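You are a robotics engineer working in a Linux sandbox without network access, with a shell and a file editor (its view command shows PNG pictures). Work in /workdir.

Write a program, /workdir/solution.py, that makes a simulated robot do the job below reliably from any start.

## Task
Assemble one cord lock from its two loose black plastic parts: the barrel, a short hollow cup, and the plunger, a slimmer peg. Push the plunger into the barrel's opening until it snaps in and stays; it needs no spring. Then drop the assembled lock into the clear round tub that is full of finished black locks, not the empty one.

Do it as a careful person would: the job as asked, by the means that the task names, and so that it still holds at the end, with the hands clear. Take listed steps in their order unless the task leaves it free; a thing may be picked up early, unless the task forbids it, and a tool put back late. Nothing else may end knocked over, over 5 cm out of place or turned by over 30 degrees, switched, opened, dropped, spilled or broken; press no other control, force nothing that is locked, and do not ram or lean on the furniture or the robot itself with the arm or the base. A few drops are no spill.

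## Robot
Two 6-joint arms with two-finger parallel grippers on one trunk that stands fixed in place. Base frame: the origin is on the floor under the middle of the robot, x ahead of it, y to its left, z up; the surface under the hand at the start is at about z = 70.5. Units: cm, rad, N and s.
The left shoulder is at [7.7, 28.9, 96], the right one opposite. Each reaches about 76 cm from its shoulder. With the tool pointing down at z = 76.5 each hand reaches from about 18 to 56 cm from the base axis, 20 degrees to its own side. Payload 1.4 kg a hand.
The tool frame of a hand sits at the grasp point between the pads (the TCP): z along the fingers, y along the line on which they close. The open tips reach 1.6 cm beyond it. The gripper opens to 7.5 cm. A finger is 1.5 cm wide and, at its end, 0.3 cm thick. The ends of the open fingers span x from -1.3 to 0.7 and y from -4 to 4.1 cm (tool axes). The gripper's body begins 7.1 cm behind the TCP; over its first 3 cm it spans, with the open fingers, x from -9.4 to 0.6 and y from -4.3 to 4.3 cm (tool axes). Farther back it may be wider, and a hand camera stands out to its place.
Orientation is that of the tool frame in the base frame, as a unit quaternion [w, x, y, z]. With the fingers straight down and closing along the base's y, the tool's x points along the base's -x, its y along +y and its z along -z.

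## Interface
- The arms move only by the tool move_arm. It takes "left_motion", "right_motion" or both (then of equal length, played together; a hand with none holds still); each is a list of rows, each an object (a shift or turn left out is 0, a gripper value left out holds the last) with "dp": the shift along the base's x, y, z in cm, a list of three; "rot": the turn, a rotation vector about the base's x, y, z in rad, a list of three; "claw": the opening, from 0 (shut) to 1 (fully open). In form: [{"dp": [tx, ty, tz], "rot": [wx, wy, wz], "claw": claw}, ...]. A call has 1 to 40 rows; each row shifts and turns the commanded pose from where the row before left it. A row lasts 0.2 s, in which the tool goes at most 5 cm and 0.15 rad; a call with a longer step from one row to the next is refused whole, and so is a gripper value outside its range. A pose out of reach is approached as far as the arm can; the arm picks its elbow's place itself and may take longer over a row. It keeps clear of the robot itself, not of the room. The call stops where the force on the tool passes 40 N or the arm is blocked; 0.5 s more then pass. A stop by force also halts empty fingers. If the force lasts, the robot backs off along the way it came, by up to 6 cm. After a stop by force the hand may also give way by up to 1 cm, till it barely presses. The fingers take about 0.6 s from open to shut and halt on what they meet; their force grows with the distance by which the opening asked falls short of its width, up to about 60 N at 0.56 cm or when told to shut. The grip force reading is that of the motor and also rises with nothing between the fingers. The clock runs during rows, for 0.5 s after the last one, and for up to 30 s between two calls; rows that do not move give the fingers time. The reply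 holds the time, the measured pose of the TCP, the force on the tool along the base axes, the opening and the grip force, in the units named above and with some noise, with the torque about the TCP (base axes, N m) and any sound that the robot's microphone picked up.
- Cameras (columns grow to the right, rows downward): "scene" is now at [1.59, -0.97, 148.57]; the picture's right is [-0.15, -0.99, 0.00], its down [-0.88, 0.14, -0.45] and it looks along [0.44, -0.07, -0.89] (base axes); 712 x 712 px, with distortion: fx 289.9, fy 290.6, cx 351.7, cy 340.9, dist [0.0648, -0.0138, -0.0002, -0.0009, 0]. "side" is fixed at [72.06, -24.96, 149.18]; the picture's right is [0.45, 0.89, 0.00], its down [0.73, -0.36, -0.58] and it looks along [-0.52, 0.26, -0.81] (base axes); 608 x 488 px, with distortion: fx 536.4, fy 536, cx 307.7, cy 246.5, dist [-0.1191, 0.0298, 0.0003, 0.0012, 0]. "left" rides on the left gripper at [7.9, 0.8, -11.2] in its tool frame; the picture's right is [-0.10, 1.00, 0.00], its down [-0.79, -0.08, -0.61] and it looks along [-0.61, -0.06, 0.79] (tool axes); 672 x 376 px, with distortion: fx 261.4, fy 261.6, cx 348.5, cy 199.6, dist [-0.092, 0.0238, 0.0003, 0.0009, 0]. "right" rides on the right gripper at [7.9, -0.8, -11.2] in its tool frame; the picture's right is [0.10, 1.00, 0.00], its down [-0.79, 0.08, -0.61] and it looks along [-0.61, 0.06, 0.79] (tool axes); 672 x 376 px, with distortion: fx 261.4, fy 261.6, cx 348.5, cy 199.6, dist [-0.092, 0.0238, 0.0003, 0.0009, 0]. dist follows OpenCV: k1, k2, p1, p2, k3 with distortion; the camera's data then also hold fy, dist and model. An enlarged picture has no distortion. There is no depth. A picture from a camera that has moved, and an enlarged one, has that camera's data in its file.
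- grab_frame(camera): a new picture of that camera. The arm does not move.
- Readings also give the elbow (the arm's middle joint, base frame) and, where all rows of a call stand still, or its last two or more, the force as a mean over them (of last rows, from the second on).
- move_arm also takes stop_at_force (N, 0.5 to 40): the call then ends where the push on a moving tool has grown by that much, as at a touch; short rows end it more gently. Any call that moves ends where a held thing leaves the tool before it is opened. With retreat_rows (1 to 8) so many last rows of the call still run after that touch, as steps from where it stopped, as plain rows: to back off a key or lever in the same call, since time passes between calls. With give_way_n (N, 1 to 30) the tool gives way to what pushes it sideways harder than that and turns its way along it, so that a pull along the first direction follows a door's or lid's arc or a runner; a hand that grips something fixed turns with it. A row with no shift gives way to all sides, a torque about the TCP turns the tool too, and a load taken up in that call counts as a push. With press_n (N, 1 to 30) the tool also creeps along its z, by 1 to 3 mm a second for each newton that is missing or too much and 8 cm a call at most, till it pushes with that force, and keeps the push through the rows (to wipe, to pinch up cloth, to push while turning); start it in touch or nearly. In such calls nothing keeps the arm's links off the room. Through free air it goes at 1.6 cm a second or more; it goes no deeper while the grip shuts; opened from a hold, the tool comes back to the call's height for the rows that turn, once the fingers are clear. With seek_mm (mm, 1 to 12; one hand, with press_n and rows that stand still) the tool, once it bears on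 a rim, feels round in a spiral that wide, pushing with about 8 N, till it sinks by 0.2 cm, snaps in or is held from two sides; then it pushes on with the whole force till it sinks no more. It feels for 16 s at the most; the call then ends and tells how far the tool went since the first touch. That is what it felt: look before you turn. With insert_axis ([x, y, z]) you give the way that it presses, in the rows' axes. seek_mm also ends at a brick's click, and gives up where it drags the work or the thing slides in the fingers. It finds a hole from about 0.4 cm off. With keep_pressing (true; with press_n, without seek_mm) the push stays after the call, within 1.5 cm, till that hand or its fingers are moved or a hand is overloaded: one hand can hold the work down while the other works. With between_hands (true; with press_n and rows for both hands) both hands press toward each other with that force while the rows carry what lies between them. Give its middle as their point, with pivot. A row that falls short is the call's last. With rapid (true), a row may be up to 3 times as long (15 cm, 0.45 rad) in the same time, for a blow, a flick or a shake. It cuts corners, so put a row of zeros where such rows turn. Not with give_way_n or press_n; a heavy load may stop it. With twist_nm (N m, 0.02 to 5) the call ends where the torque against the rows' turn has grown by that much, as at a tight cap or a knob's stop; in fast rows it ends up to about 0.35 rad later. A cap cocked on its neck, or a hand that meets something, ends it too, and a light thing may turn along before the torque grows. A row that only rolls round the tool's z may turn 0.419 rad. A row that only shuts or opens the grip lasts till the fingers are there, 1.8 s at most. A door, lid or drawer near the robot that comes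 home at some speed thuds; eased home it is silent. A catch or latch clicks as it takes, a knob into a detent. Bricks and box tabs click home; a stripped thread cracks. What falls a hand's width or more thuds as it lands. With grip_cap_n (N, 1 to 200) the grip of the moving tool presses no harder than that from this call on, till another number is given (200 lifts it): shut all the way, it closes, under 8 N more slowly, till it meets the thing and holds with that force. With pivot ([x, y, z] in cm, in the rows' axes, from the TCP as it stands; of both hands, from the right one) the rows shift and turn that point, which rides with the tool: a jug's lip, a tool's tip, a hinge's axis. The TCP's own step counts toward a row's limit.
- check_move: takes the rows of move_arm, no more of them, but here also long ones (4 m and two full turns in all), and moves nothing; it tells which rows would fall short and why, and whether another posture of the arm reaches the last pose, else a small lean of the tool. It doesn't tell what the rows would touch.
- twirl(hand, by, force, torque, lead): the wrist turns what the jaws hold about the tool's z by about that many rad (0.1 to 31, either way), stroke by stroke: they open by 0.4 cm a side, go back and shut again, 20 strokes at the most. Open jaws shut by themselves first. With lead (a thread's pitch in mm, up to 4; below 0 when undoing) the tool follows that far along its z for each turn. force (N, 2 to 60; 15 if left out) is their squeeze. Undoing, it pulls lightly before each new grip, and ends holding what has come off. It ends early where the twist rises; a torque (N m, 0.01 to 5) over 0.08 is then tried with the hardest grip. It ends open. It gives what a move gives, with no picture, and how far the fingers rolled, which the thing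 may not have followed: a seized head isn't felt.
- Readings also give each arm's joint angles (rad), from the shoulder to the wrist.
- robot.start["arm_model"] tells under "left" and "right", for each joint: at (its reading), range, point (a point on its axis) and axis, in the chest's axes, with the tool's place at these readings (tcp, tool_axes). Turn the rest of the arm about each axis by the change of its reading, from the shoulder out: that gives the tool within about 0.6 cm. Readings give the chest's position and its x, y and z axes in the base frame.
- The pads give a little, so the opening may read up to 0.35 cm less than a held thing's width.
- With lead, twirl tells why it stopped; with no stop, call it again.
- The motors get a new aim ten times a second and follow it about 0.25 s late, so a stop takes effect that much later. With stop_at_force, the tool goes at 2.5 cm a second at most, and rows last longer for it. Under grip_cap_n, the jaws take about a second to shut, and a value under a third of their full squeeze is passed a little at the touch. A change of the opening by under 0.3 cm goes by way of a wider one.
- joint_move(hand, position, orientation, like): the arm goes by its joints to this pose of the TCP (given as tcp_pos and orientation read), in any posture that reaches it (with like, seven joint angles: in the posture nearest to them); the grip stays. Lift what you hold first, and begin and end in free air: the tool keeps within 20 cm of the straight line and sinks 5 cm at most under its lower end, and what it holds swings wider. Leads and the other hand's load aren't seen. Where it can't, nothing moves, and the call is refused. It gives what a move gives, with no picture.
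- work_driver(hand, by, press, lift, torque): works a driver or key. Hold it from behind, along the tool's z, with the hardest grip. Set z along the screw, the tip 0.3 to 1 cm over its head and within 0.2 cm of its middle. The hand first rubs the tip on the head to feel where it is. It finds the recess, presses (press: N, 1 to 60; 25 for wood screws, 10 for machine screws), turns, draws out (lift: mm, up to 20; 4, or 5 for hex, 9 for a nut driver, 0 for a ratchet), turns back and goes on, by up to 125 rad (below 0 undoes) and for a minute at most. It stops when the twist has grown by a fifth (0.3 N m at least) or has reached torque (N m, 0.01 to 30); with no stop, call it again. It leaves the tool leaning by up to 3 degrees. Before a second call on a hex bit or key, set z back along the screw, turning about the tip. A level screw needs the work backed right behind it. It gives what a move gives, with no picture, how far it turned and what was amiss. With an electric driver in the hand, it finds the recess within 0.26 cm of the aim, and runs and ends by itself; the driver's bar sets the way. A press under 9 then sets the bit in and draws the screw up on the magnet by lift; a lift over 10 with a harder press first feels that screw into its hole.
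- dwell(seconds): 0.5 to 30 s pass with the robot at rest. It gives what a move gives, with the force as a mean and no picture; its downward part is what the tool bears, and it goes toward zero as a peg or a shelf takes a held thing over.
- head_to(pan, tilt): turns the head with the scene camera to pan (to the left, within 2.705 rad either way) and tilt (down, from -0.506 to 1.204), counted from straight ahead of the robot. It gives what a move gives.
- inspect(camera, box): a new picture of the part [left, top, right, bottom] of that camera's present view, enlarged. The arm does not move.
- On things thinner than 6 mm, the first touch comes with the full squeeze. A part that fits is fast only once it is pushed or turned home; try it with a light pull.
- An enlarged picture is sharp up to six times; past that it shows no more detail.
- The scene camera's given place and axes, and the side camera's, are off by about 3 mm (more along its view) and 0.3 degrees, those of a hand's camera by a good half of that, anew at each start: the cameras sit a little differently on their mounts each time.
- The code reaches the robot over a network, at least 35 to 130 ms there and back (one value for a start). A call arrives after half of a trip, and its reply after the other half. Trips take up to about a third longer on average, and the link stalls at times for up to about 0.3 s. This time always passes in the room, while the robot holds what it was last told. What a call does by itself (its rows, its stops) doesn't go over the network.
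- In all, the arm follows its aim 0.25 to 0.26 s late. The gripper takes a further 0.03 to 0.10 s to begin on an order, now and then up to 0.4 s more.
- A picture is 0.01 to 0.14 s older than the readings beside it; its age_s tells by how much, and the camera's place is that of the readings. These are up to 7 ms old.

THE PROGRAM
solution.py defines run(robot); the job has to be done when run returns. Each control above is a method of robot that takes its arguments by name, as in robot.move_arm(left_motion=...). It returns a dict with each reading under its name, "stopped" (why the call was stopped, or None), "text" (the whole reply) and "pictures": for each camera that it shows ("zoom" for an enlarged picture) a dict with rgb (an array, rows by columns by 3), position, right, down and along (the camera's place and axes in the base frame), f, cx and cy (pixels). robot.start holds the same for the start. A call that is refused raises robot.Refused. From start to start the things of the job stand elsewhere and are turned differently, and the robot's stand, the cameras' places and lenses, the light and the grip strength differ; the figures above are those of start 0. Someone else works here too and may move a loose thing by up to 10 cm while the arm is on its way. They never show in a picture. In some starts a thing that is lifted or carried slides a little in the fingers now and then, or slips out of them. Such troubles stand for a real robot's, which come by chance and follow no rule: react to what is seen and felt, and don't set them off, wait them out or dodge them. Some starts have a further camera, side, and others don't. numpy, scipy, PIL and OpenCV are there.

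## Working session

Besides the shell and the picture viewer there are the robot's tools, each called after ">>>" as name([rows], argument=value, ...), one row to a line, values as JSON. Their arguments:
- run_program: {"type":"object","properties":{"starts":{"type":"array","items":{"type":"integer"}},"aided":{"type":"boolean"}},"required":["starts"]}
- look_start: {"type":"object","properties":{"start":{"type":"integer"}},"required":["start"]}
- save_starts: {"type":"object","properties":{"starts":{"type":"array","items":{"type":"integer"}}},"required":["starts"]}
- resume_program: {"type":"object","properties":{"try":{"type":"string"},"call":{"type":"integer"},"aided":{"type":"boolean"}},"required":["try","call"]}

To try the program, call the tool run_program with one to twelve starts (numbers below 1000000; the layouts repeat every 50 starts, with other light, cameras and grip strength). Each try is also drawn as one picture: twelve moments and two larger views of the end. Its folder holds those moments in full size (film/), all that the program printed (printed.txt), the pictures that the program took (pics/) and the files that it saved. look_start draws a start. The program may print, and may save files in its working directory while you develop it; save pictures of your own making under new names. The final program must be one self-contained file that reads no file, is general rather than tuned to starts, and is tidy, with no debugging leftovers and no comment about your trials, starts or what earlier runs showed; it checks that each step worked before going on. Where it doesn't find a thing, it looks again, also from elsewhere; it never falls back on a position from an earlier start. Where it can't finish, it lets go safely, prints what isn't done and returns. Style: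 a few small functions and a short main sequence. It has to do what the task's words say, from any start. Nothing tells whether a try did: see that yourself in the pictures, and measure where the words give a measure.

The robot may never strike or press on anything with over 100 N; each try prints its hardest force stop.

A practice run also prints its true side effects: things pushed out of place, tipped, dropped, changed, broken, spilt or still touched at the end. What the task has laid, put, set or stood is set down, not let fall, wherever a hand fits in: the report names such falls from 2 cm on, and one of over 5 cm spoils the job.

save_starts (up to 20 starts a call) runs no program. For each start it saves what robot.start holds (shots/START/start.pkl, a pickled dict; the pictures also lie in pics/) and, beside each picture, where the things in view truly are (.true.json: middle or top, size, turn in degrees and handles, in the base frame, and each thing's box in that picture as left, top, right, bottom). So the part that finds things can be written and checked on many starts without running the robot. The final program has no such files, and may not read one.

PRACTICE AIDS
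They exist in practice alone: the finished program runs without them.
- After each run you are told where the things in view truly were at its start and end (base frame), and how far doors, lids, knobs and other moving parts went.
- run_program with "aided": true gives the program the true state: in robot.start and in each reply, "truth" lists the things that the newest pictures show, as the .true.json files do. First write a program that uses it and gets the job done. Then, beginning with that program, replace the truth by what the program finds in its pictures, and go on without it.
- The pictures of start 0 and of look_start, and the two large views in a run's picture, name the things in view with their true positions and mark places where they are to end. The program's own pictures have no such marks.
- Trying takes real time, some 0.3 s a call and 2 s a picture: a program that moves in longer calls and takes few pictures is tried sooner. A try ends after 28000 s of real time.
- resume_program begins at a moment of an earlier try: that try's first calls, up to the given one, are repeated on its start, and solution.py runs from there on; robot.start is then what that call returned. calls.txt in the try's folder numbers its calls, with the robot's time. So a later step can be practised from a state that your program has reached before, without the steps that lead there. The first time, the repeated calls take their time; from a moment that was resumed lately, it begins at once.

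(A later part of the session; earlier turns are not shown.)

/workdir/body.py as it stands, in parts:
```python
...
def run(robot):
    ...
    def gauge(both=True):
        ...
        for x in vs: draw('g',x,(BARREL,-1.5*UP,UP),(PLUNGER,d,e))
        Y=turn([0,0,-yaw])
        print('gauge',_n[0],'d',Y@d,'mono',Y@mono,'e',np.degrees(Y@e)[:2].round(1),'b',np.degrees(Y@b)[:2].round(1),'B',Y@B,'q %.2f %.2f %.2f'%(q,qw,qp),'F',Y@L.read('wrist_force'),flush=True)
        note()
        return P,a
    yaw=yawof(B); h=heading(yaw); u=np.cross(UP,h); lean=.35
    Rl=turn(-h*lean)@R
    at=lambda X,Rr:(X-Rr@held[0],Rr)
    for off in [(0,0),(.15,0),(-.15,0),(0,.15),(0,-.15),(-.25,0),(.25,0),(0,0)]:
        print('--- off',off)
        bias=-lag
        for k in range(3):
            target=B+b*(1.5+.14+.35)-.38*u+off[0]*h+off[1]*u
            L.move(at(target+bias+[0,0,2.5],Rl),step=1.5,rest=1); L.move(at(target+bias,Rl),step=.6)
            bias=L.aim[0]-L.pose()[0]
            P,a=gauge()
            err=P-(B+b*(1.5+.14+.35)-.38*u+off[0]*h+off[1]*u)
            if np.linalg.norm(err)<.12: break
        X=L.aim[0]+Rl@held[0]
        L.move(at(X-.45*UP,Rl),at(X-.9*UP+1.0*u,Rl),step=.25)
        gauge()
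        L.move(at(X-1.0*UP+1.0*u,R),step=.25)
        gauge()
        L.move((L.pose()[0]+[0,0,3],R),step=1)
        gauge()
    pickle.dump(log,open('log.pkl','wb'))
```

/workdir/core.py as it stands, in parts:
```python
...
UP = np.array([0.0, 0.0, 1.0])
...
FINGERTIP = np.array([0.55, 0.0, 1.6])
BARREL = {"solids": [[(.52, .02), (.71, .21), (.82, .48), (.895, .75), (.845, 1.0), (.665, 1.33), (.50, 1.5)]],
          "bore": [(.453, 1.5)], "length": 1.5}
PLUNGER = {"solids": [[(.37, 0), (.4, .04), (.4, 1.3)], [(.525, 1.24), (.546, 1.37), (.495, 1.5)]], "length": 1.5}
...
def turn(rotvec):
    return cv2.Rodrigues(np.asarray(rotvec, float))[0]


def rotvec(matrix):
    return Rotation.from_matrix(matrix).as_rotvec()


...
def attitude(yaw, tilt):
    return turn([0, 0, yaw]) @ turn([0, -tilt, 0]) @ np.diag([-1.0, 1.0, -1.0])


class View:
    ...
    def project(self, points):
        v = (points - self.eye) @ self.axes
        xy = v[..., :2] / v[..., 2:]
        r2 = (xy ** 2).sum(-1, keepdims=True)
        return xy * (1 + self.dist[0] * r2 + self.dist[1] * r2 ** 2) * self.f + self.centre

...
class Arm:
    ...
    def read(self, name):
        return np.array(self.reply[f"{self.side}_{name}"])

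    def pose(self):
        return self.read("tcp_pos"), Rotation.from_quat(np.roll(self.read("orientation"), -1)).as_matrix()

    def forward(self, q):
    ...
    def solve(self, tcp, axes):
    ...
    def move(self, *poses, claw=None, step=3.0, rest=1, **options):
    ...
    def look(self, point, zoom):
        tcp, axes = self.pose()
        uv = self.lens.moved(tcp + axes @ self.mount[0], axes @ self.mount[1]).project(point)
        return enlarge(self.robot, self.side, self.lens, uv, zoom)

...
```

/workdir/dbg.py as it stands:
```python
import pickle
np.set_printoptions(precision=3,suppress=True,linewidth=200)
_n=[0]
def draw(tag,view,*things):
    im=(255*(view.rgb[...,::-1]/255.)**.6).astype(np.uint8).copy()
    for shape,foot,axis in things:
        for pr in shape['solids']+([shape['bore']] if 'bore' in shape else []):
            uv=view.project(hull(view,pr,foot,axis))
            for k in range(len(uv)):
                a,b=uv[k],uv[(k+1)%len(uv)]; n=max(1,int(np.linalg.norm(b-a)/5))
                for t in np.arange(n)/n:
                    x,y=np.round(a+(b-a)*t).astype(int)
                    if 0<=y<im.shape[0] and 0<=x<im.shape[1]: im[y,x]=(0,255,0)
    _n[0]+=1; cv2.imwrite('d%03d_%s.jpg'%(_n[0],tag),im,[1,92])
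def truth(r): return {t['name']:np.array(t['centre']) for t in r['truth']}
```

```bash
cd /workdir && grep -E '^(gauge|---|held|width|watch|STOP|Trace)' runs/012_start4/printed.txt
```

```text
width 0.95 52.3
held (array([1.264, 0.044, 2.362]), array([-0.652,  0.024, -0.758]))
watch [29.614 -0.243 83.327] [ 0.874  0.188  2.457 -0.301  1.493 -0.076]
--- off (0, 0)
gauge 9 d [-0.246 -0.596  0.222] mono [-0.075 -0.616  0.177] e [-2.  18.3] b [0.6 3.2] B [23.901 27.929 70.818] q 0.96 1.00 0.78 F [-2.064 -0.91   1.8  ]
gauge 11 d [-0.335 -0.507  0.322] mono [-0.142 -0.531  0.273] e [-2.3 18.4] b [0.9 3.1] B [23.867 27.939 70.857] q 0.99 1.00 0.75 F [-1.606 -1.192  2.2  ]
gauge 13 d [-0.145 -0.34   0.634] mono [ 0.028 -0.361  0.587] e [-1.7 18.6] b [0.7 3.2] B [23.898 27.906 70.856] q 0.98 0.98 0.78 F [-1.943 -0.571  2.1  ]
gauge 15 d [-0.072  0.197 -0.343] mono [-0.049  0.201 -0.352] e [-2. 19.] b [0.4 3.4] B [24.035 28.371 70.94 ] q 0.69 1.00 0.78 F [-1.901 -0.291  2.3  ]
gauge 17 d [-0.068  0.026 -0.572] mono [ 0.157  0.028 -0.634] e [-2.2 -0.3] b [0.5 2.9] B [24.062 28.642 70.906] q 0.99 1.00 0.68 F [ 1.103  0.695 -2.2  ]
gauge 19 d [-0.221 -0.034  1.92 ] mono [-0.079 -0.039  1.872] e [ 0.1 -0.9] b [-1.  3.] B [24.076 28.578 70.919] q 0.94 0.97 0.78 F [-0.337  0.622 -3.4  ]
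--- off (0.15, 0)
gauge 21 d [-0.103 -0.606  0.113] mono [ 0.1   -0.632  0.062] e [-2.4 18.3] b [0.8 3.1] B [23.898 28.882 70.826] q 0.98 1.00 0.76 F [-1.     0.005  1.4  ]
gauge 23 d [-0.141 -0.398  0.643] mono [ 0.044 -0.421  0.593] e [-1.8 18.5] b [0.9 3.1] B [23.885 28.865 70.843] q 0.97 1.00 0.79 F [-1.562 -0.412  2.   ]
gauge 25 d [-0.129 -0.311  0.516] mono [ 0.052 -0.333  0.468] e [-2.  18.5] b [0.9 3.1] B [23.9   28.899 70.834] q 0.97 1.00 0.77 F [-2.362 -0.509  2.6  ]
gauge 27 d [-0.098  0.078 -0.458] mono [ 0.078  0.068 -0.504] e [-2.3 18.2] b [0.6 4.1] B [23.974 29.382 70.952] q 0.62 1.00 0.74 F [-1.608 -1.692  1.9  ]
gauge 29 d [-0.024  0.031 -0.589] mono [ 0.197  0.032 -0.645] e [-3.  -0.8] b [0.7 3.7] B [24.326 29.29  70.875] q 0.99 1.00 0.67 F [-0.19   2.101 -1.4  ]
gauge 31 d [-0.142 -0.017  1.784] mono [-0.02  -0.023  1.742] e [ 0.4 -0.7] b [-1.1  3.1] B [24.279 29.285 70.899] q 0.91 0.98 0.77 F [ 0.461  0.218 -3.   ]
--- off (-0.15, 0)
gauge 33 d [-0.436 -0.643  0.066] mono [-0.243 -0.667  0.017] e [-2.  18.3] b [0.6 3. ] B [24.091 29.634 70.796] q 0.98 0.98 0.74 F [-1.741 -0.172  2.4  ]
gauge 35 d [-0.436 -0.424  0.509] mono [-0.263 -0.446  0.464] e [-1.7 18.6] b [0.9 3. ] B [24.083 29.559 70.794] q 0.97 0.99 0.75 F [-1.764 -0.811  2.3  ]
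gauge 37 d [-0.399 -0.327  0.596] mono [-0.217 -0.35   0.549] e [-2.  18.6] b [1.2 3. ] B [24.079 29.603 70.82 ] q 0.99 1.00 0.73 F [-1.409 -1.793  2.6  ]
gauge 39 d [-0.518  0.055 -0.173] mono [-0.249  0.027 -0.237] e [-2.8 18.6] b [1.3 3.5] B [24.266 30.094 70.945] q 0.86 0.86 0.77 F [-1.209 -1.894  3.3  ]
gauge 41 d [-0.079  0.498 -1.083] mono [-0.081  0.491 -1.082] e [-4.4 -1.3] b [2.9 4.1] B [24.187 29.771 71.245] q 0.65 0.84 0.79 F [ 2.28  -0.051 -2.   ]
gauge 43 d [-0.972  0.523  1.76 ] mono [-1.124  0.526  1.799] e [-5.1 -0.9] b [3.3 4.1] B [24.96  29.526 70.993] q 0.71 0.82 0.71 F [ 1.365  1.013 -3.1  ]
--- off (0, 0.15)
gauge 45 d [-0.17  -0.439  0.158] mono [-0.406 -0.406  0.208] e [-4.5 18. ] b [3.  4.2] B [25.159 29.709 70.754] q 0.73 0.86 0.77 F [-1.821 -0.231  3.2  ]
gauge 47 d [ 0.191 -0.217  0.342] mono [-0.176 -0.159  0.437] e [-6.6 17.8] b [5.7 4. ] B [25.191 29.652 70.768] q 0.79 0.96 0.54 F [-1.282 -0.454  2.   ]
gauge 49 d [ 0.314 -0.179  0.397] mono [-0.031 -0.124  0.483] e [-7.  17.8] b [6. 4.] B [25.165 29.501 70.794] q 0.80 0.87 0.57 F [-2.064 -0.91   1.8  ]
gauge 51 d [ 0.98   0.838 -0.331] mono [ 0.822  0.855 -0.303] e [-8.6 17.5] b [6.7 4.6] B [24.603 29.55  70.965] q 0.65 0.81 0.78 F [-1.87  -2.011  1.7  ]
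gauge 53 d [ 0.666  1.205 -1.066] mono [ 0.573  1.19  -1.045] e [-6.9 -3.6] b [5.2 5.7] B [24.67  29.311 70.997] q 0.62 0.86 0.81 F [ 3.142  0.465 -2.7  ]
gauge 55 d [0.945 1.08  1.581] mono [0.891 1.08  1.594] e [-6.5 -2.8] b [4.5 5.6] B [24.376 29.167 71.125] q 0.59 0.87 0.78 F [ 1.165  1.114 -2.8  ]
--- off (0, -0.15)
gauge 57 d [-0.059 -0.765  0.283] mono [ 0.118 -0.786  0.25 ] e [-5.5 15.9] b [4.  5.3] B [24.243 29.547 70.92 ] q 0.69 0.95 0.76 F [-0.021 -0.14   3.1  ]
gauge 59 d [-0.198 -0.601  0.359] mono [ 0.004 -0.626  0.321] e [-5.3 16. ] b [3.6 5.4] B [24.247 29.545 70.926] q 0.67 0.91 0.72 F [-2.365 -1.009  4.   ]
gauge 61 d [-0.152 -0.444  0.581] mono [ 0.017 -0.464  0.547] e [-4.6 16.3] b [3.1 5.2] B [24.269 29.49  70.929] q 0.66 0.78 0.73 F [ 0.7   -0.103  2.4  ]
gauge 63 d [-0.241 -0.109  0.033] mono [ 0.076 -0.146 -0.024] e [-5.3 16.3] b [3.  5.3] B [24.478 30.075 70.976] q 0.87 1.00 0.79 F [-2.642 -0.467  3.1  ]
gauge 65 d [ 0.1    0.037 -0.006] mono [ 0.464  0.027 -0.065] e [-7.6 -2.4] b [3.6 4.9] B [24.952 29.899 71.108] q 0.71 0.84 0.79 F [ 2.541  0.268 -0.9  ]
gauge 67 d [-0.392  0.44   1.2  ] mono [-0.1    0.433  1.135] e [-4.6 -3.1] b [3.6 4.9] B [25.153 29.44  72.233] q 0.00 0.82 0.54 F [ 0.085  1.06  -1.9  ]
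--- off (-0.25, 0)
gauge 69 d [-0.027 -0.757  1.344] mono [ 0.057 -0.77   1.325] e [-3.7 16.5] b [3.4 4.8] B [24.708 29.822 70.922] q 0.66 0.79 0.77 F [-0.87  -2.016  2.5  ]
gauge 71 d [-0.339 -0.423  0.534] mono [-0.173 -0.444  0.499] e [-4.1 16.6] b [3.  4.9] B [24.692 29.861 70.908] q 0.68 0.77 0.73 F [ 0.557 -0.583  1.6  ]
gauge 73 d [-0.576  0.137 -0.061] mono [-0.298  0.109 -0.115] e [-5.1 16.9] b [3.2 4.9] B [25.014 30.301 70.942] q 0.90 0.92 0.75 F [-2.124 -0.83   2.4  ]
gauge 75 d [-0.847  0.644 -1.316] mono [-0.856  0.635 -1.314] e [-2.9 -1.4] b [2.  3.8] B [25.155 29.853 71.132] q 0.51 0.82 0.65 F [ 0.085  1.06  -1.   ]
gauge 77 d [-1.069  0.707  1.381] mono [-1.272  0.711  1.421] e [-7.3 -1.6] b [5.  4.6] B [25.607 29.584 71.04 ] q 0.72 0.84 0.68 F [ 2.904  0.786 -2.7  ]
--- off (0.25, 0)
gauge 79 d [ 0.183 -0.552  0.107] mono [ 0.359 -0.574  0.066] e [-3.5 13.8] b [1.9 7.2] B [25.523 29.753 70.938] q 0.78 0.90 0.77 F [-2.321 -0.229  1.8  ]
gauge 81 d [ 0.148 -0.371  0.459] mono [ 0.296 -0.388  0.421] e [-2.4 11.9] b [1.3 9.5] B [25.503 29.718 70.93 ] q 0.80 0.89 0.80 F [-0.181 -0.259  1.4  ]
gauge 83 d [0.381 0.177 0.04 ] mono [0.371 0.176 0.042] e [-5.6 12.6] b [3.3 9.5] B [25.695 30.073 70.978] q 0.58 0.89 0.84 F [-1.725 -1.032  3.3  ]
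gauge 85 d [ 0.532  1.402 -0.894] mono [ 0.404  1.4   -0.858] e [-4.1 -7. ] b [2.5 9.8] B [25.257 29.077 71.013] q 0.70 0.95 0.86 F [ 1.479 -0.147 -3.   ]
gauge 87 d [0.402 1.183 1.135] mono [0.435 1.181 1.126] e [-3.9 -7.3] b [2.5 9.7] B [25.375 28.941 71.711] q 0.01 0.85 0.69 F [ 1.762  0.311 -2.3  ]
--- off (0, 0)
gauge 89 d [ 0.282 -0.647  0.703] mono [ 0.221 -0.644  0.718] e [-4.5 12.2] b [2.6 9.6] B [25.041 29.161 70.872] q 0.66 0.81 0.77 F [-1.046 -1.275  1.7  ]
gauge 91 d [ 0.335 -0.401  0.607] mono [ 0.325 -0.404  0.609] e [-4.6 11.7] b [ 2.6 10.1] B [24.981 29.18  70.918] q 0.67 0.90 0.77 F [-0.223 -0.539  2.9  ]
gauge 93 d [-0.055 -0.518  0.449] mono [-0.062 -0.521  0.451] e [-4.6 11.4] b [ 2.7 10.4] B [24.97  29.189 70.903] q 0.72 0.83 0.83 F [0.58  0.057 1.6  ]
gauge 95 d [-0.06  -0.12   0.047] mono [ 0.031 -0.13   0.031] e [-6.2 12.2] b [ 3.2 10.1] B [25.323 29.826 70.921] q 0.74 1.00 0.82 F [-2.064 -0.91   5.1  ]
gauge 97 d [0.175 0.359 0.015] mono [0.111 0.354 0.027] e [-7.3 -7.2] b [2.8 9.6] B [25.946 29.642 70.94 ] q 0.74 1.00 0.78 F [0.326 1.238 0.6  ]
gauge 99 d [-0.633  0.213  1.451] mono [-0.569  0.21   1.434] e [-3.3 -7.3] b [2.8 9.6] B [26.122 29.399 71.902] q 0.00 0.89 0.71 F [-1.234  1.326 -2.6  ]
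```

```bash
cd /workdir && cat > crop.py <<'E'
import sys,cv2,numpy as np,os
out,cols=sys.argv[1],int(sys.argv[2]); ims=[]
for f in sys.argv[3:]:
    im=cv2.imread(f); h,w=im.shape[:2]; im=im[:, w//2-120:w//2+120].copy()
    cv2.putText(im,os.path.basename(f)[:-4],(4,14),0,.5,(0,255,0),1); ims.append(im)
h=max(i.shape[0] for i in ims); w=240; rows=(len(ims)+cols-1)//cols
M=np.zeros((rows*h,cols*w,3),np.uint8)
for k,im in enumerate(ims): M[k//cols*h:k//cols*h+im.shape[0],k%cols*w:k%cols*w+w]=im
cv2.imwrite(out,M)
E
python3 crop.py v/a.png 6 $(for n in 012 013 014 015 016 017 024 025 026 027 028 029 036 037 038 039 040 041; do ls runs/012_start4/d${n}_*; done)
```

```text
(no output)
```

View /workdir/v/a.png

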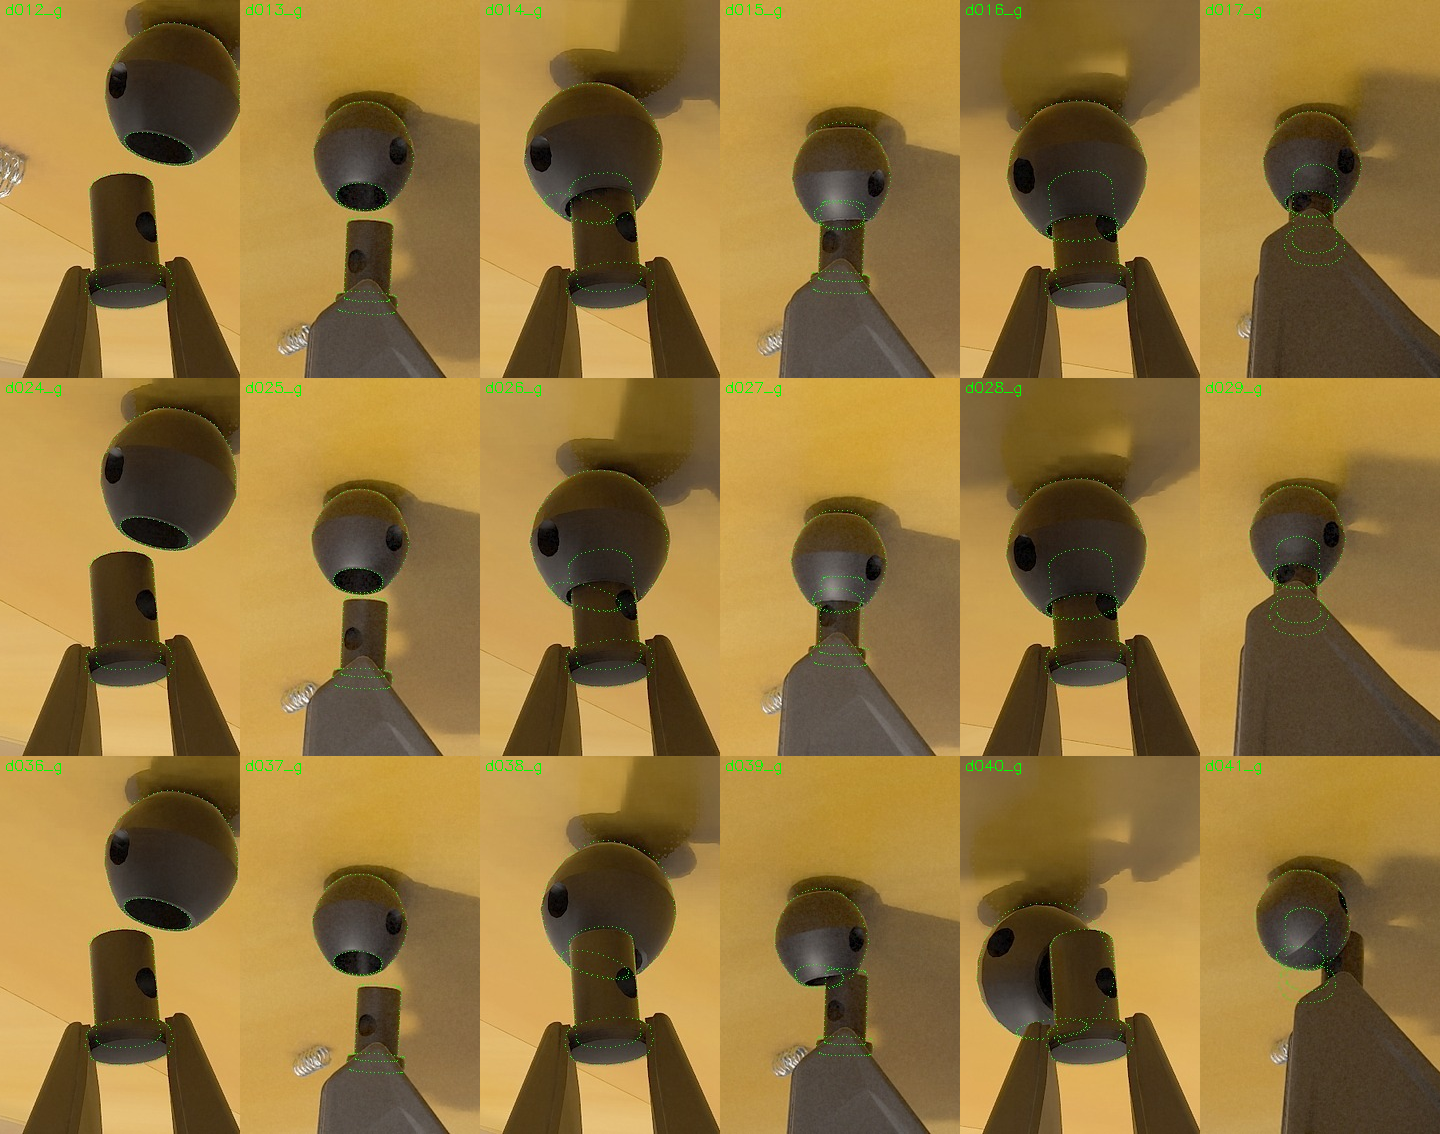

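```bash
cd /workdir && cat > an3.py <<'E'
import pickle,sys,numpy as np
exec(open('core.py').read())
np.set_printoptions(precision=3,suppress=True,linewidth=200)
class Rb: start=pickle.load(open('shots/4/start.pkl','rb'))
A=Arm(Rb,'left')
print(A.pivots,A.hinges)
log=pickle.load(open(sys.argv[1],'rb'))
D=[];T=[]
for qc,q,F,M in log:
    J=A.forward(q)[2].copy(); J[:3]/=100
    D.append(q-qc); T.append(J.T@np.r_[F,M])
D=np.array(D);T=np.array(T)
for j in range(6):
    k=np.polyfit(D[:,j],T[:,j],1); print(j,k,np.corrcoef(D[:,j],T[:,j])[0,1],(1000*D[:,j]).min().round(1),(1000*D[:,j]).max().round(1))
E
python3 an3.py runs/012_start4/log.pkl
```

```text
[[  5.99  30.01  91.91]
 [  7.66  28.92  96.  ]
 [ 14.86  24.22 120.96]
 [ 35.98  10.45 120.3 ]
 [ 39.34   8.26 112.93]
 [ 36.06  10.42 109.37]] [array([ 0.,  0., -1.]), array([0.546, 0.838, 0.   ]), array([0.546, 0.838, 0.   ]), array([0.546, 0.838, 0.   ]), array([ 0.838, -0.546,  0.007]), array([-0.009, -0.   ,  1.   ])]
0 [61.512 -0.031] 0.5958634559633952 -3.9 7.5
1 [45.78 -0.2 ] 0.8074339066268379 -12.7 20.1
2 [60.316  0.056] 0.656392754860864 -12.7 9.0
3 [5.903 0.105] 0.3585972374773905 -46.1 13.7
4 [-14.094  -0.087] -0.48597079095833345 -15.1 12.5
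5 [2.66  0.057] 0.16633985909975027 -6.2 9.7
```

```bash
cd /workdir && python3 - <<'E'
s=open('core.py').read()
s=s.replace('''[[(.52, .02), (.71, .21), (.82, .48), (.895, .75), (.845, 1.0), (.665, 1.33), (.50, 1.5)]],
          "bore": [(.453, 1.5)]''','''[[(.527, 0), (.719, .193), (.831, .467), (.907, .74), (.856, .994), (.674, 1.328), (.507, 1.5)]],
          "bore": [(.459, 1.5)]''')
open('core.py','w').write(s)
s=open('body.py').read()
i=s.index("    for off in [")
s=s[:i]+'''    bias=-lag
    for k in range(4):
        target=B+b*(1.5+.14+.35)-.38*u
        L.move(at(target+bias+[0,0,2.5],Rl),step=1.5,rest=1); L.move(at(target+bias,Rl),step=.6)
        bias=L.aim[0]-L.pose()[0]
        P,a=gauge()
        err=P-(B+b*(1.5+.14+.35)-.38*u)
        if np.linalg.norm(err)<.12: break
    X=L.aim[0]+Rl@held[0]
    L.move(at(X-.45*UP,Rl),at(X-.9*UP+1.0*u,Rl),step=.25)
    gauge()
    L.move(at(X-1.0*UP+1.0*u,R),step=.25)
    gauge()
    K=np.array([80,80,80,10,10,10.])
    q0=L.solve(*L.aim); t0,a0=L.pose(); tip0=t0+a0@held[0]
    tcp,_,J=L.forward(q0); lever=a0@held[0]
    unitload=J.T@np.r_[-UP,np.cross(lever,-UP)]/100/K
    print('unitload',unitload)
    for F in np.arange(1,24,1.5):
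        L.move(L.forward(q0+F*unitload)[:2],step=.4,rest=2)
        t,a=L.pose(); Y=turn([0,0,-yaw])
        print('push',F,'tip',Y@(t+a@held[0]-tip0),'rot',np.degrees(Y@rotvec(a@a0.T)),'F',Y@L.read('wrist_force'),[l for l in L.reply['text'].split('\\n') if 'sound' in l.lower() or 'click' in l.lower()],[k for k in L.reply if 'sound' in k])
        gauge()
    L.move(L.forward(q0)[:2],step=.4,rest=2)
    gauge()
    L.move((L.pose()[0]+[0,0,3],R),step=1)
    draw('w',W.look(Bw+[0,0,3],6)); draw('l',L.look(L.pose()[0]+R@held[0],4))
    pickle.dump(log,open('log.pkl','wb'))
'''
open('body.py','w').write(s)
E
cat core.py dbg.py body.py > solution.py
```

```text
(no output)
```

>>> run_program(starts=[4], aided=true)

```text
start 4: the program ran to its end; ended at 80 s after 97 calls; force stops 0; side effects: plunger is still touched; picture: runs/013_start4/film.png
truly, at the start (base frame, cm): lock barrel middle [36.3, 8.5, 71.2], turned -168.0 degrees; tub of cord locks middle [31.3, -12.5, 73.8], turned -119.0 degrees; empty clear tub middle [56.2, -15.5, 73.8], turned -90.0 degrees; bag of springs middle [35.4, -40.2, 71.7]; lock plunger middle [54.5, 0.0, 71.2], turned -90.0 degrees; kitchen scale tare button middle [56.9, -39.0, 72.4], slid to -0.0 (shut 0.0, open 0.2); kitchen scale middle [65.5, -33.5, 71.4], turned -90.0 degrees
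truly, at the end (base frame, cm): lock barrel middle [36.6, 9.1, 74.0], turned -166.0 degrees; tub of cord locks middle [31.3, -12.5, 73.8], turned -119.0 degrees; lock plunger middle [36.6, 9.1, 74.8], turned -92.0 degrees; lock spring coils middle [37.9, 2.4, 70.7], slid to 0.0 (shut 0.0, open 0.7); lock spring middle [38.4, 2.5, 70.7], turned -77.0 degrees; lock spring coils middle [38.3, 1.7, 70.7], slid to 0.0 (shut 0.0, open 0.7); lock spring middle [38.8, 1.6, 70.7], turned -103.0 degrees; lock spring coils middle [37.9, 1.1, 70.7], slid to 0.0 (shut 0.0, open 0.7); lock spring middle [38.4, 1.0, 70.7], turned -108.0 degrees; lock spring middle [50.1, 6.7, 70.7], turned 43.0 degrees; lock spring coils middle [50.4, 6.3, 70.7], slid to 0.0 (shut 0.0, open 0.7); lock spring coils middle [50.9, 7.6, 70.7], slid to 0.0 (shut 0.0, open 0.7); lock spring middle [51.1, 7.2, 70.7], turned -160.0 degrees; lock spring coils middle [51.9, 6.2, 70.7], slid to 0.0 (shut 0.0, open 0.7); lock spring middle [52.0, 6.7, 70.7], turned -16.0 degrees; lock spring middle [52.7, 7.0, 70.7], turned -171.0 degrees
truly, parts that move: kitchen scale tare button slides from 0 (shut) to 2 (open) mm: -0 at the start, -0 to -0 on the way, -0 at the end; lock spring coils slides from 0 (shut) to 7 (open) mm: 0 at the start, 0 to 0 on the way, 0 at the end
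692] e [-2.7  0. ] b [1.4 2.3] B [23.726 28.443 70.579] q 1.00 1.00 0.67 F [0.922 0.436 8.8  ]
push 11.5 tip [-0.739  0.054 -0.437] rot [ 0.409  1.136 -0.125] F [ 0.259 -0.181 10.6  ] [] []
gauge 38 d [-0.204 -0.002 -0.645] mono [-0.026 -0.003 -0.692] e [-2.6  0. ] b [1.5 2.4] B [23.601 28.475 70.492] q 1.00 1.00 0.67 F [ 0.259 -0.181 10.6  ]
push 13.0 tip [-0.842 -0.043 -0.48 ] rot [ 0.417  1.361 -0.358] F [ 0.92  -0.064 11.5  ] [] []
gauge 40 d [-0.194 -0.002 -0.649] mono [-0.026 -0.003 -0.693] e [-2.6  0. ] b [1.7 2.4] B [23.528 28.424 70.445] q 1.00 1.00 0.68 F [ 0.92  -0.064 11.5  ]
push 14.5 tip [-0.895 -0.097 -0.523] rot [ 0.509  1.548 -0.404] F [ 1.401  0.294 12.5  ] [] []
gauge 42 d [-0.186 -0.001 -0.651] mono [-0.025 -0.003 -0.694] e [-2.6 -0. ] b [1.8 2.4] B [23.478 28.343 70.425] q 1.00 1.00 0.68 F [ 1.401  0.294 12.5  ]
push 16.0 tip [-1.115 -0.034 -0.645] rot [ 0.397  1.739 -0.331] F [ 0.78  -0.044 14.9  ] [] []
gauge 44 d [-0.189 -0.001 -0.65 ] mono [-0.029 -0.002 -0.693] e [-2.5 -0. ] b [1.9 2.4] B [23.233 28.422 70.303] q 1.00 1.00 0.68 F [ 0.78  -0.044 14.9  ]
push 17.5 tip [-1.156 -0.028 -0.679] rot [ 0.493  2.039 -0.494] F [ 0.619 -0.163 15.   ] [] []
gauge 46 d [-0.176 -0.001 -0.655] mono [-0.022 -0.002 -0.697] e [-2.4  0. ] b [2.1 2.3] B [23.194 28.397 70.289] q 1.00 1.00 0.69 F [ 0.619 -0.163 15.   ]
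push 19.0 tip [-1.281 -0.01  -0.733] rot [ 0.509  2.315 -0.452] F [-0.459  0.282 16.6  ] [] []
gauge 48 d [-0.159 -0.001 -0.66 ] mono [-0.021 -0.002 -0.699] e [-2.3 -0. ] b [2.3 2.4] B [23.078 28.429 70.218] q 1.00 1.00 0.68 F [-0.459  0.282 16.6  ]
push 20.5 tip [-1.338 -0.026 -0.764] rot [ 0.473  2.416 -0.466] F [-0.479  0.142 18.7  ] [] []
gauge 50 d [-0.155 -0.    -0.662] mono [-0.018 -0.002 -0.701] e [-2.3 -0. ] b [2.5 2.3] B [23.023 28.403 70.185] q 1.00 1.00 0.69 F [-0.479  0.142 18.7  ]
push 22.0 tip [-1.418 -0.035 -0.794] rot [ 0.473  2.416 -0.466] F [ 1.443  0.573 19.2  ] [] []
gauge 52 d [-0.157  0.    -0.662] mono [-0.018 -0.002 -0.701] e [-2.7 -0.1] b [2.6 2.4] B [22.947 28.413 70.149] q 1.00 1.00 0.69 F [ 1.443  0.573 19.2  ]
push 23.5 tip [-1.45  -0.013 -0.816] rot [ 0.577  2.565 -0.544] F [-0.266 -1.319 20.9  ] [] []
gauge 54 d [-0.149  0.    -0.666] mono [-0.018 -0.002 -0.703] e [-2.6 -0.1] b [2.8 2.3] B [22.896 28.437 70.136] q 1.00 1.00 0.69 F [-0.266 -1.319 20.9  ]
gauge 56 d [-0.149 -0.002 -0.665] mono [ 0.028 -0.003 -0.708] e [-5.4  0.4] b [3.4 2.1] B [23.93  28.444 71.028] q 1.00 1.00 0.68 F [-2.578  0.452  3.   ]
```

```bash
cd /workdir && grep -E '^(gauge|---|held|width|watch|STOP|Trace|unit|push)' runs/013_start4/printed.txt | cut -c1-150 | head -32; python3 an3.py runs/013_start4/log.pkl | tail -6
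```

```text
width 0.95 52.4
held (array([1.098, 0.051, 2.487]), array([-0.645,  0.013, -0.764]))
watch [29.614 -0.243 83.327] [ 0.874  0.188  2.457 -0.301  1.493 -0.076]
gauge 12 d [ 0.042 -0.574  0.032] mono [-0.017 -0.559  0.045] e [-3.3 21.5] b [1.5 0.6] B [24.156 27.917 70.786] q 0.97 1.00 0.86 F [-2.706 -1.388  2.
gauge 14 d [ 0.11  -0.53   0.454] mono [ 0.114 -0.529  0.453] e [-2.3 18.9] b [0.9 3.1] B [24.096 27.954 70.769] q 0.95 1.00 0.87 F [-1.566 -1.413  1.
gauge 16 d [ 0.069 -0.274  0.541] mono [ 0.067 -0.271  0.54 ] e [-2.3 19.1] b [0.8 3.1] B [24.09  27.91  70.801] q 0.98 1.00 0.89 F [-0.764 -0.817  1.
gauge 18 d [-0.06  -0.315  0.54 ] mono [-0.08  -0.31   0.545] e [-2.6 19. ] b [0.9 3.2] B [24.096 27.83  70.78 ] q 0.98 1.00 0.90 F [ 0.099 -0.3    2.
gauge 20 d [-0.305  0.115 -0.517] mono [-0.176  0.106 -0.55 ] e [-1.9 18. ] b [0.2 4.1] B [23.989 28.255 70.884] q 0.64 1.00 0.69 F [-1.665 -1.112  1.
gauge 22 d [-0.177  0.04  -0.533] mono [-0.001  0.042 -0.578] e [-2.6 -0.5] b [0.3 3.3] B [24.362 28.4   70.844] q 1.00 1.00 0.71 F [ 1.399 -0.206  0.
unitload [ 0.     0.004  0.003  0.014  0.    -0.   ]
push 1.0 tip [-0.073 -0.029 -0.021] rot [0.201 0.072 0.078] F [0.741 0.177 0.2  ] [] []
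gauge 24 d [-0.214  0.039 -0.531] mono [-0.032  0.041 -0.577] e [-2.5 -0.2] b [0.2 2.9] B [24.332 28.375 70.794] q 0.99 1.00 0.70 F [0.741 0.177 0.2  
push 2.5 tip [-0.205 -0.003 -0.081] rot [0.201 0.072 0.078] F [-1.819  0.268  2.3  ] [] []
gauge 26 d [-0.235  0.032 -0.541] mono [-0.053  0.034 -0.587] e [-2.8 -0.5] b [0.5 3.1] B [24.216 28.428 70.742] q 0.99 1.00 0.69 F [-1.819  0.268  2.
push 4.0 tip [-0.276  0.003 -0.133] rot [0.305 0.221 0.   ] F [ 0.959 -0.284  2.2  ] [] []
gauge 28 d [-0.239  0.025 -0.562] mono [-0.067  0.027 -0.605] e [-2.9 -1. ] b [0.8 3.5] B [24.15  28.437 70.712] q 0.99 1.00 0.69 F [ 0.959 -0.284  2.
push 5.5 tip [-0.46  -0.033 -0.26 ] rot [0.249 0.699 0.013] F [0.507 1.498 4.8  ] [] []
gauge 30 d [-0.2   -0.003 -0.643] mono [-0.027 -0.004 -0.688] e [-2.6 -0.1] b [0.8 2.7] B [23.927 28.424 70.703] q 1.00 1.00 0.67 F [0.507 1.498 4.8  
push 7.0 tip [-0.505  0.055 -0.293] rot [0.302 0.875 0.069] F [ 0.454 -1.282  6.6  ] [] []
gauge 32 d [-0.194 -0.003 -0.646] mono [-0.019 -0.003 -0.692] e [-2.6 -0. ] b [1.  2.5] B [23.857 28.513 70.632] q 1.00 1.00 0.66 F [ 0.454 -1.282  6.
push 8.5 tip [-0.565 -0.055 -0.325] rot [ 0.406  1.024 -0.008] F [-0.477  0.642  7.4  ] [] []
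gauge 34 d [-0.186 -0.002 -0.649] mono [-0.018 -0.003 -0.692] e [-2.6  0.1] b [1.2 2.3] B [23.809 28.423 70.643] q 1.00 1.00 0.67 F [-0.477  0.642  7.
push 10.0 tip [-0.625 -0.025 -0.385] rot [ 0.445  1.035 -0.111] F [0.922 0.436 8.8  ] [] []
gauge 36 d [-0.196 -0.002 -0.647] mono [-0.021 -0.003 -0.692] e [-2.7  0. ] b [1.4 2.3] B [23.726 28.443 70.579] q 1.00 1.00 0.67 F [0.922 0.436 8.8  
push 11.5 tip [-0.739  0.054 -0.437] rot [ 0.409  1.136 -0.125] F [ 0.259 -0.181 10.6  ] [] []
gauge 38 d [-0.204 -0.002 -0.645] mono [-0.026 -0.003 -0.692] e [-2.6  0. ] b [1.5 2.4] B [23.601 28.475 70.492] q 1.00 1.00 0.67 F [ 0.259 -0.181 10.
push 13.0 tip [-0.842 -0.043 -0.48 ] rot [ 0.417  1.361 -0.358] F [ 0.92  -0.064 11.5  ] [] []
gauge 40 d [-0.194 -0.002 -0.649] mono [-0.026 -0.003 -0.693] e [-2.6  0. ] b [1.7 2.4] B [23.528 28.424 70.445] q 1.00 1.00 0.68 F [ 0.92  -0.064 11.
push 14.5 tip [-0.895 -0.097 -0.523] rot [ 0.509  1.548 -0.404] F [ 1.401  0.294 12.5  ] [] []
gauge 42 d [-0.186 -0.001 -0.651] mono [-0.025 -0.003 -0.694] e [-2.6 -0. ] b [1.8 2.4] B [23.478 28.343 70.425] q 1.00 1.00 0.68 F [ 1.401  0.294 12.
push 16.0 tip [-1.115 -0.034 -0.645] rot [ 0.397  1.739 -0.331] F [ 0.78  -0.044 14.9  ] [] []
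gauge 44 d [-0.189 -0.001 -0.65 ] mono [-0.029 -0.002 -0.693] e [-2.5 -0. ] b [1.9 2.4] B [23.233 28.422 70.303] q 1.00 1.00 0.68 F [ 0.78  -0.044 14.
0 [26.16   0.071] 0.19914716835230975 -4.4 3.7
1 [79.037 -0.31 ] 0.9882620809068724 -90.9 8.4
2 [88.687  0.172] 0.980686837082057 -54.7 9.7
3 [9.69  0.152] 0.9863703543641618 -308.3 5.6
4 [-9.358 -0.127] -0.4048919616360658 -13.2 5.2
5 [2.499 0.027] 0.1942630168374454 -4.5 10.3
```

```bash
cd /workdir && sed -n 40,52p runs/013_start4/calls.txt | cut -c1-250; python3 crop.py v/a.png 6 $(for n in 021 022 027 028 029 030 053 054 055 056 057 058; do ls runs/013_start4/d${n}_*; done)
```

```text
40 39.0 s inspect
41 40.7 s move_arm
42 40.8 s inspect
43 40.8 s inspect
44 42.3 s move_arm
45 42.4 s inspect
46 42.5 s inspect
47 44.1 s move_arm
48 44.2 s inspect
49 44.3 s inspect
50 46.0 s move_arm
51 46.0 s inspect
52 46.1 s inspect
```

View /workdir/v/a.png

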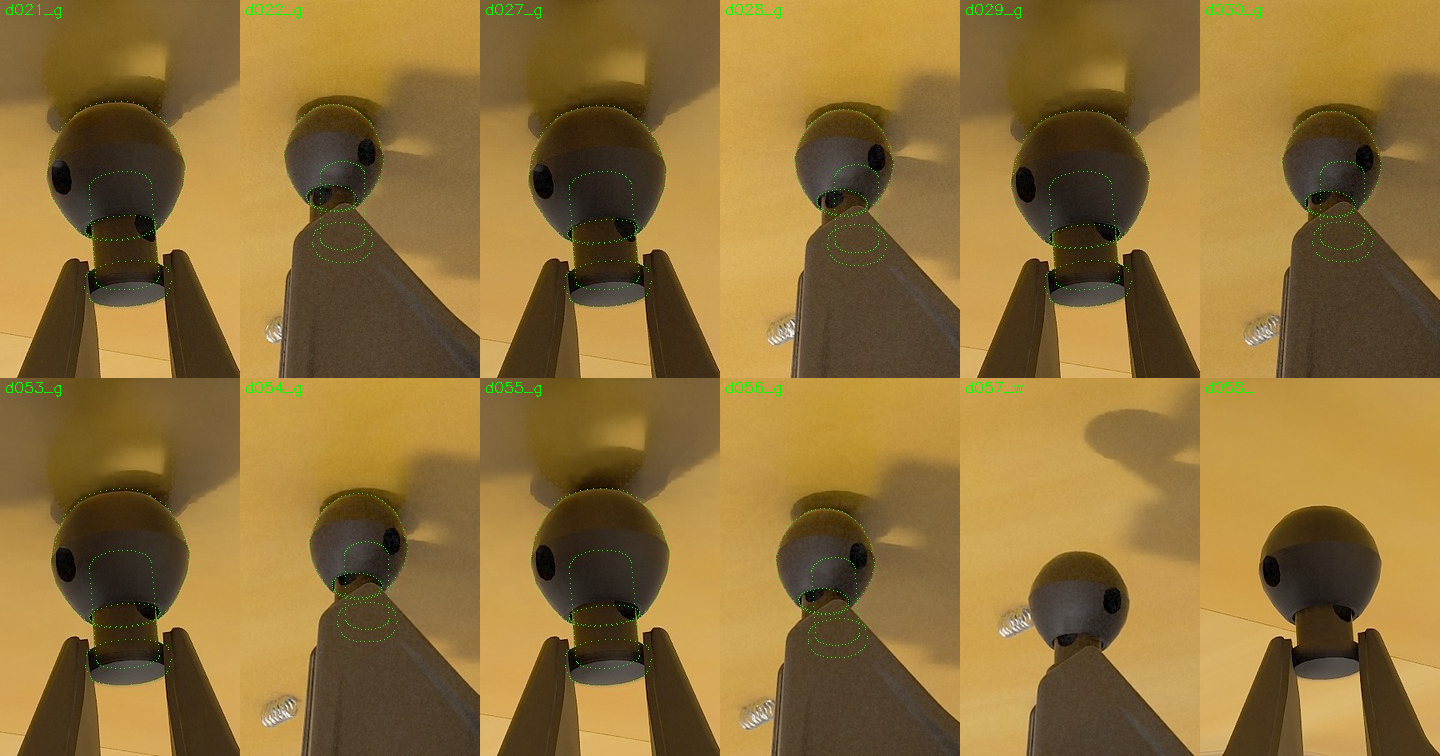

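```bash
cd /workdir && cp body.py body_snap.py && cat > body.py <<'E'
def run(robot):
    L=Arm(robot,'left'); W=Arm(robot,'right')
    L.move((np.array([20,52,100.]),attitude(1.0,0)),step=4)
    W.move((np.array([20,-52,100.]),attitude(-1.0,0)),step=4)
    print(L.pose()[0],W.pose()[0])
    r=robot.head_to(pan=0,tilt=1.05)
    print(list(r['pictures']))
    lens=View(robot.grab_frame(camera='scene')['pictures']['scene'])
    uv=lens.project(np.array([[x,y,70.5] for x in (18,80) for y in (-38,42)]))
    box=np.r_[uv.min(0),uv.max(0)]
    r=robot.inspect(camera='scene',box=box.tolist())
    print(box,r['pictures']['zoom']['rgb'].shape,r['pictures']['zoom']['f'])
    pickle.dump((r['pictures']['zoom'],r['truth']),open('survey.pkl','wb'))
E
cat core.py dbg.py body.py > solution.py
```

```text
(no output)
```

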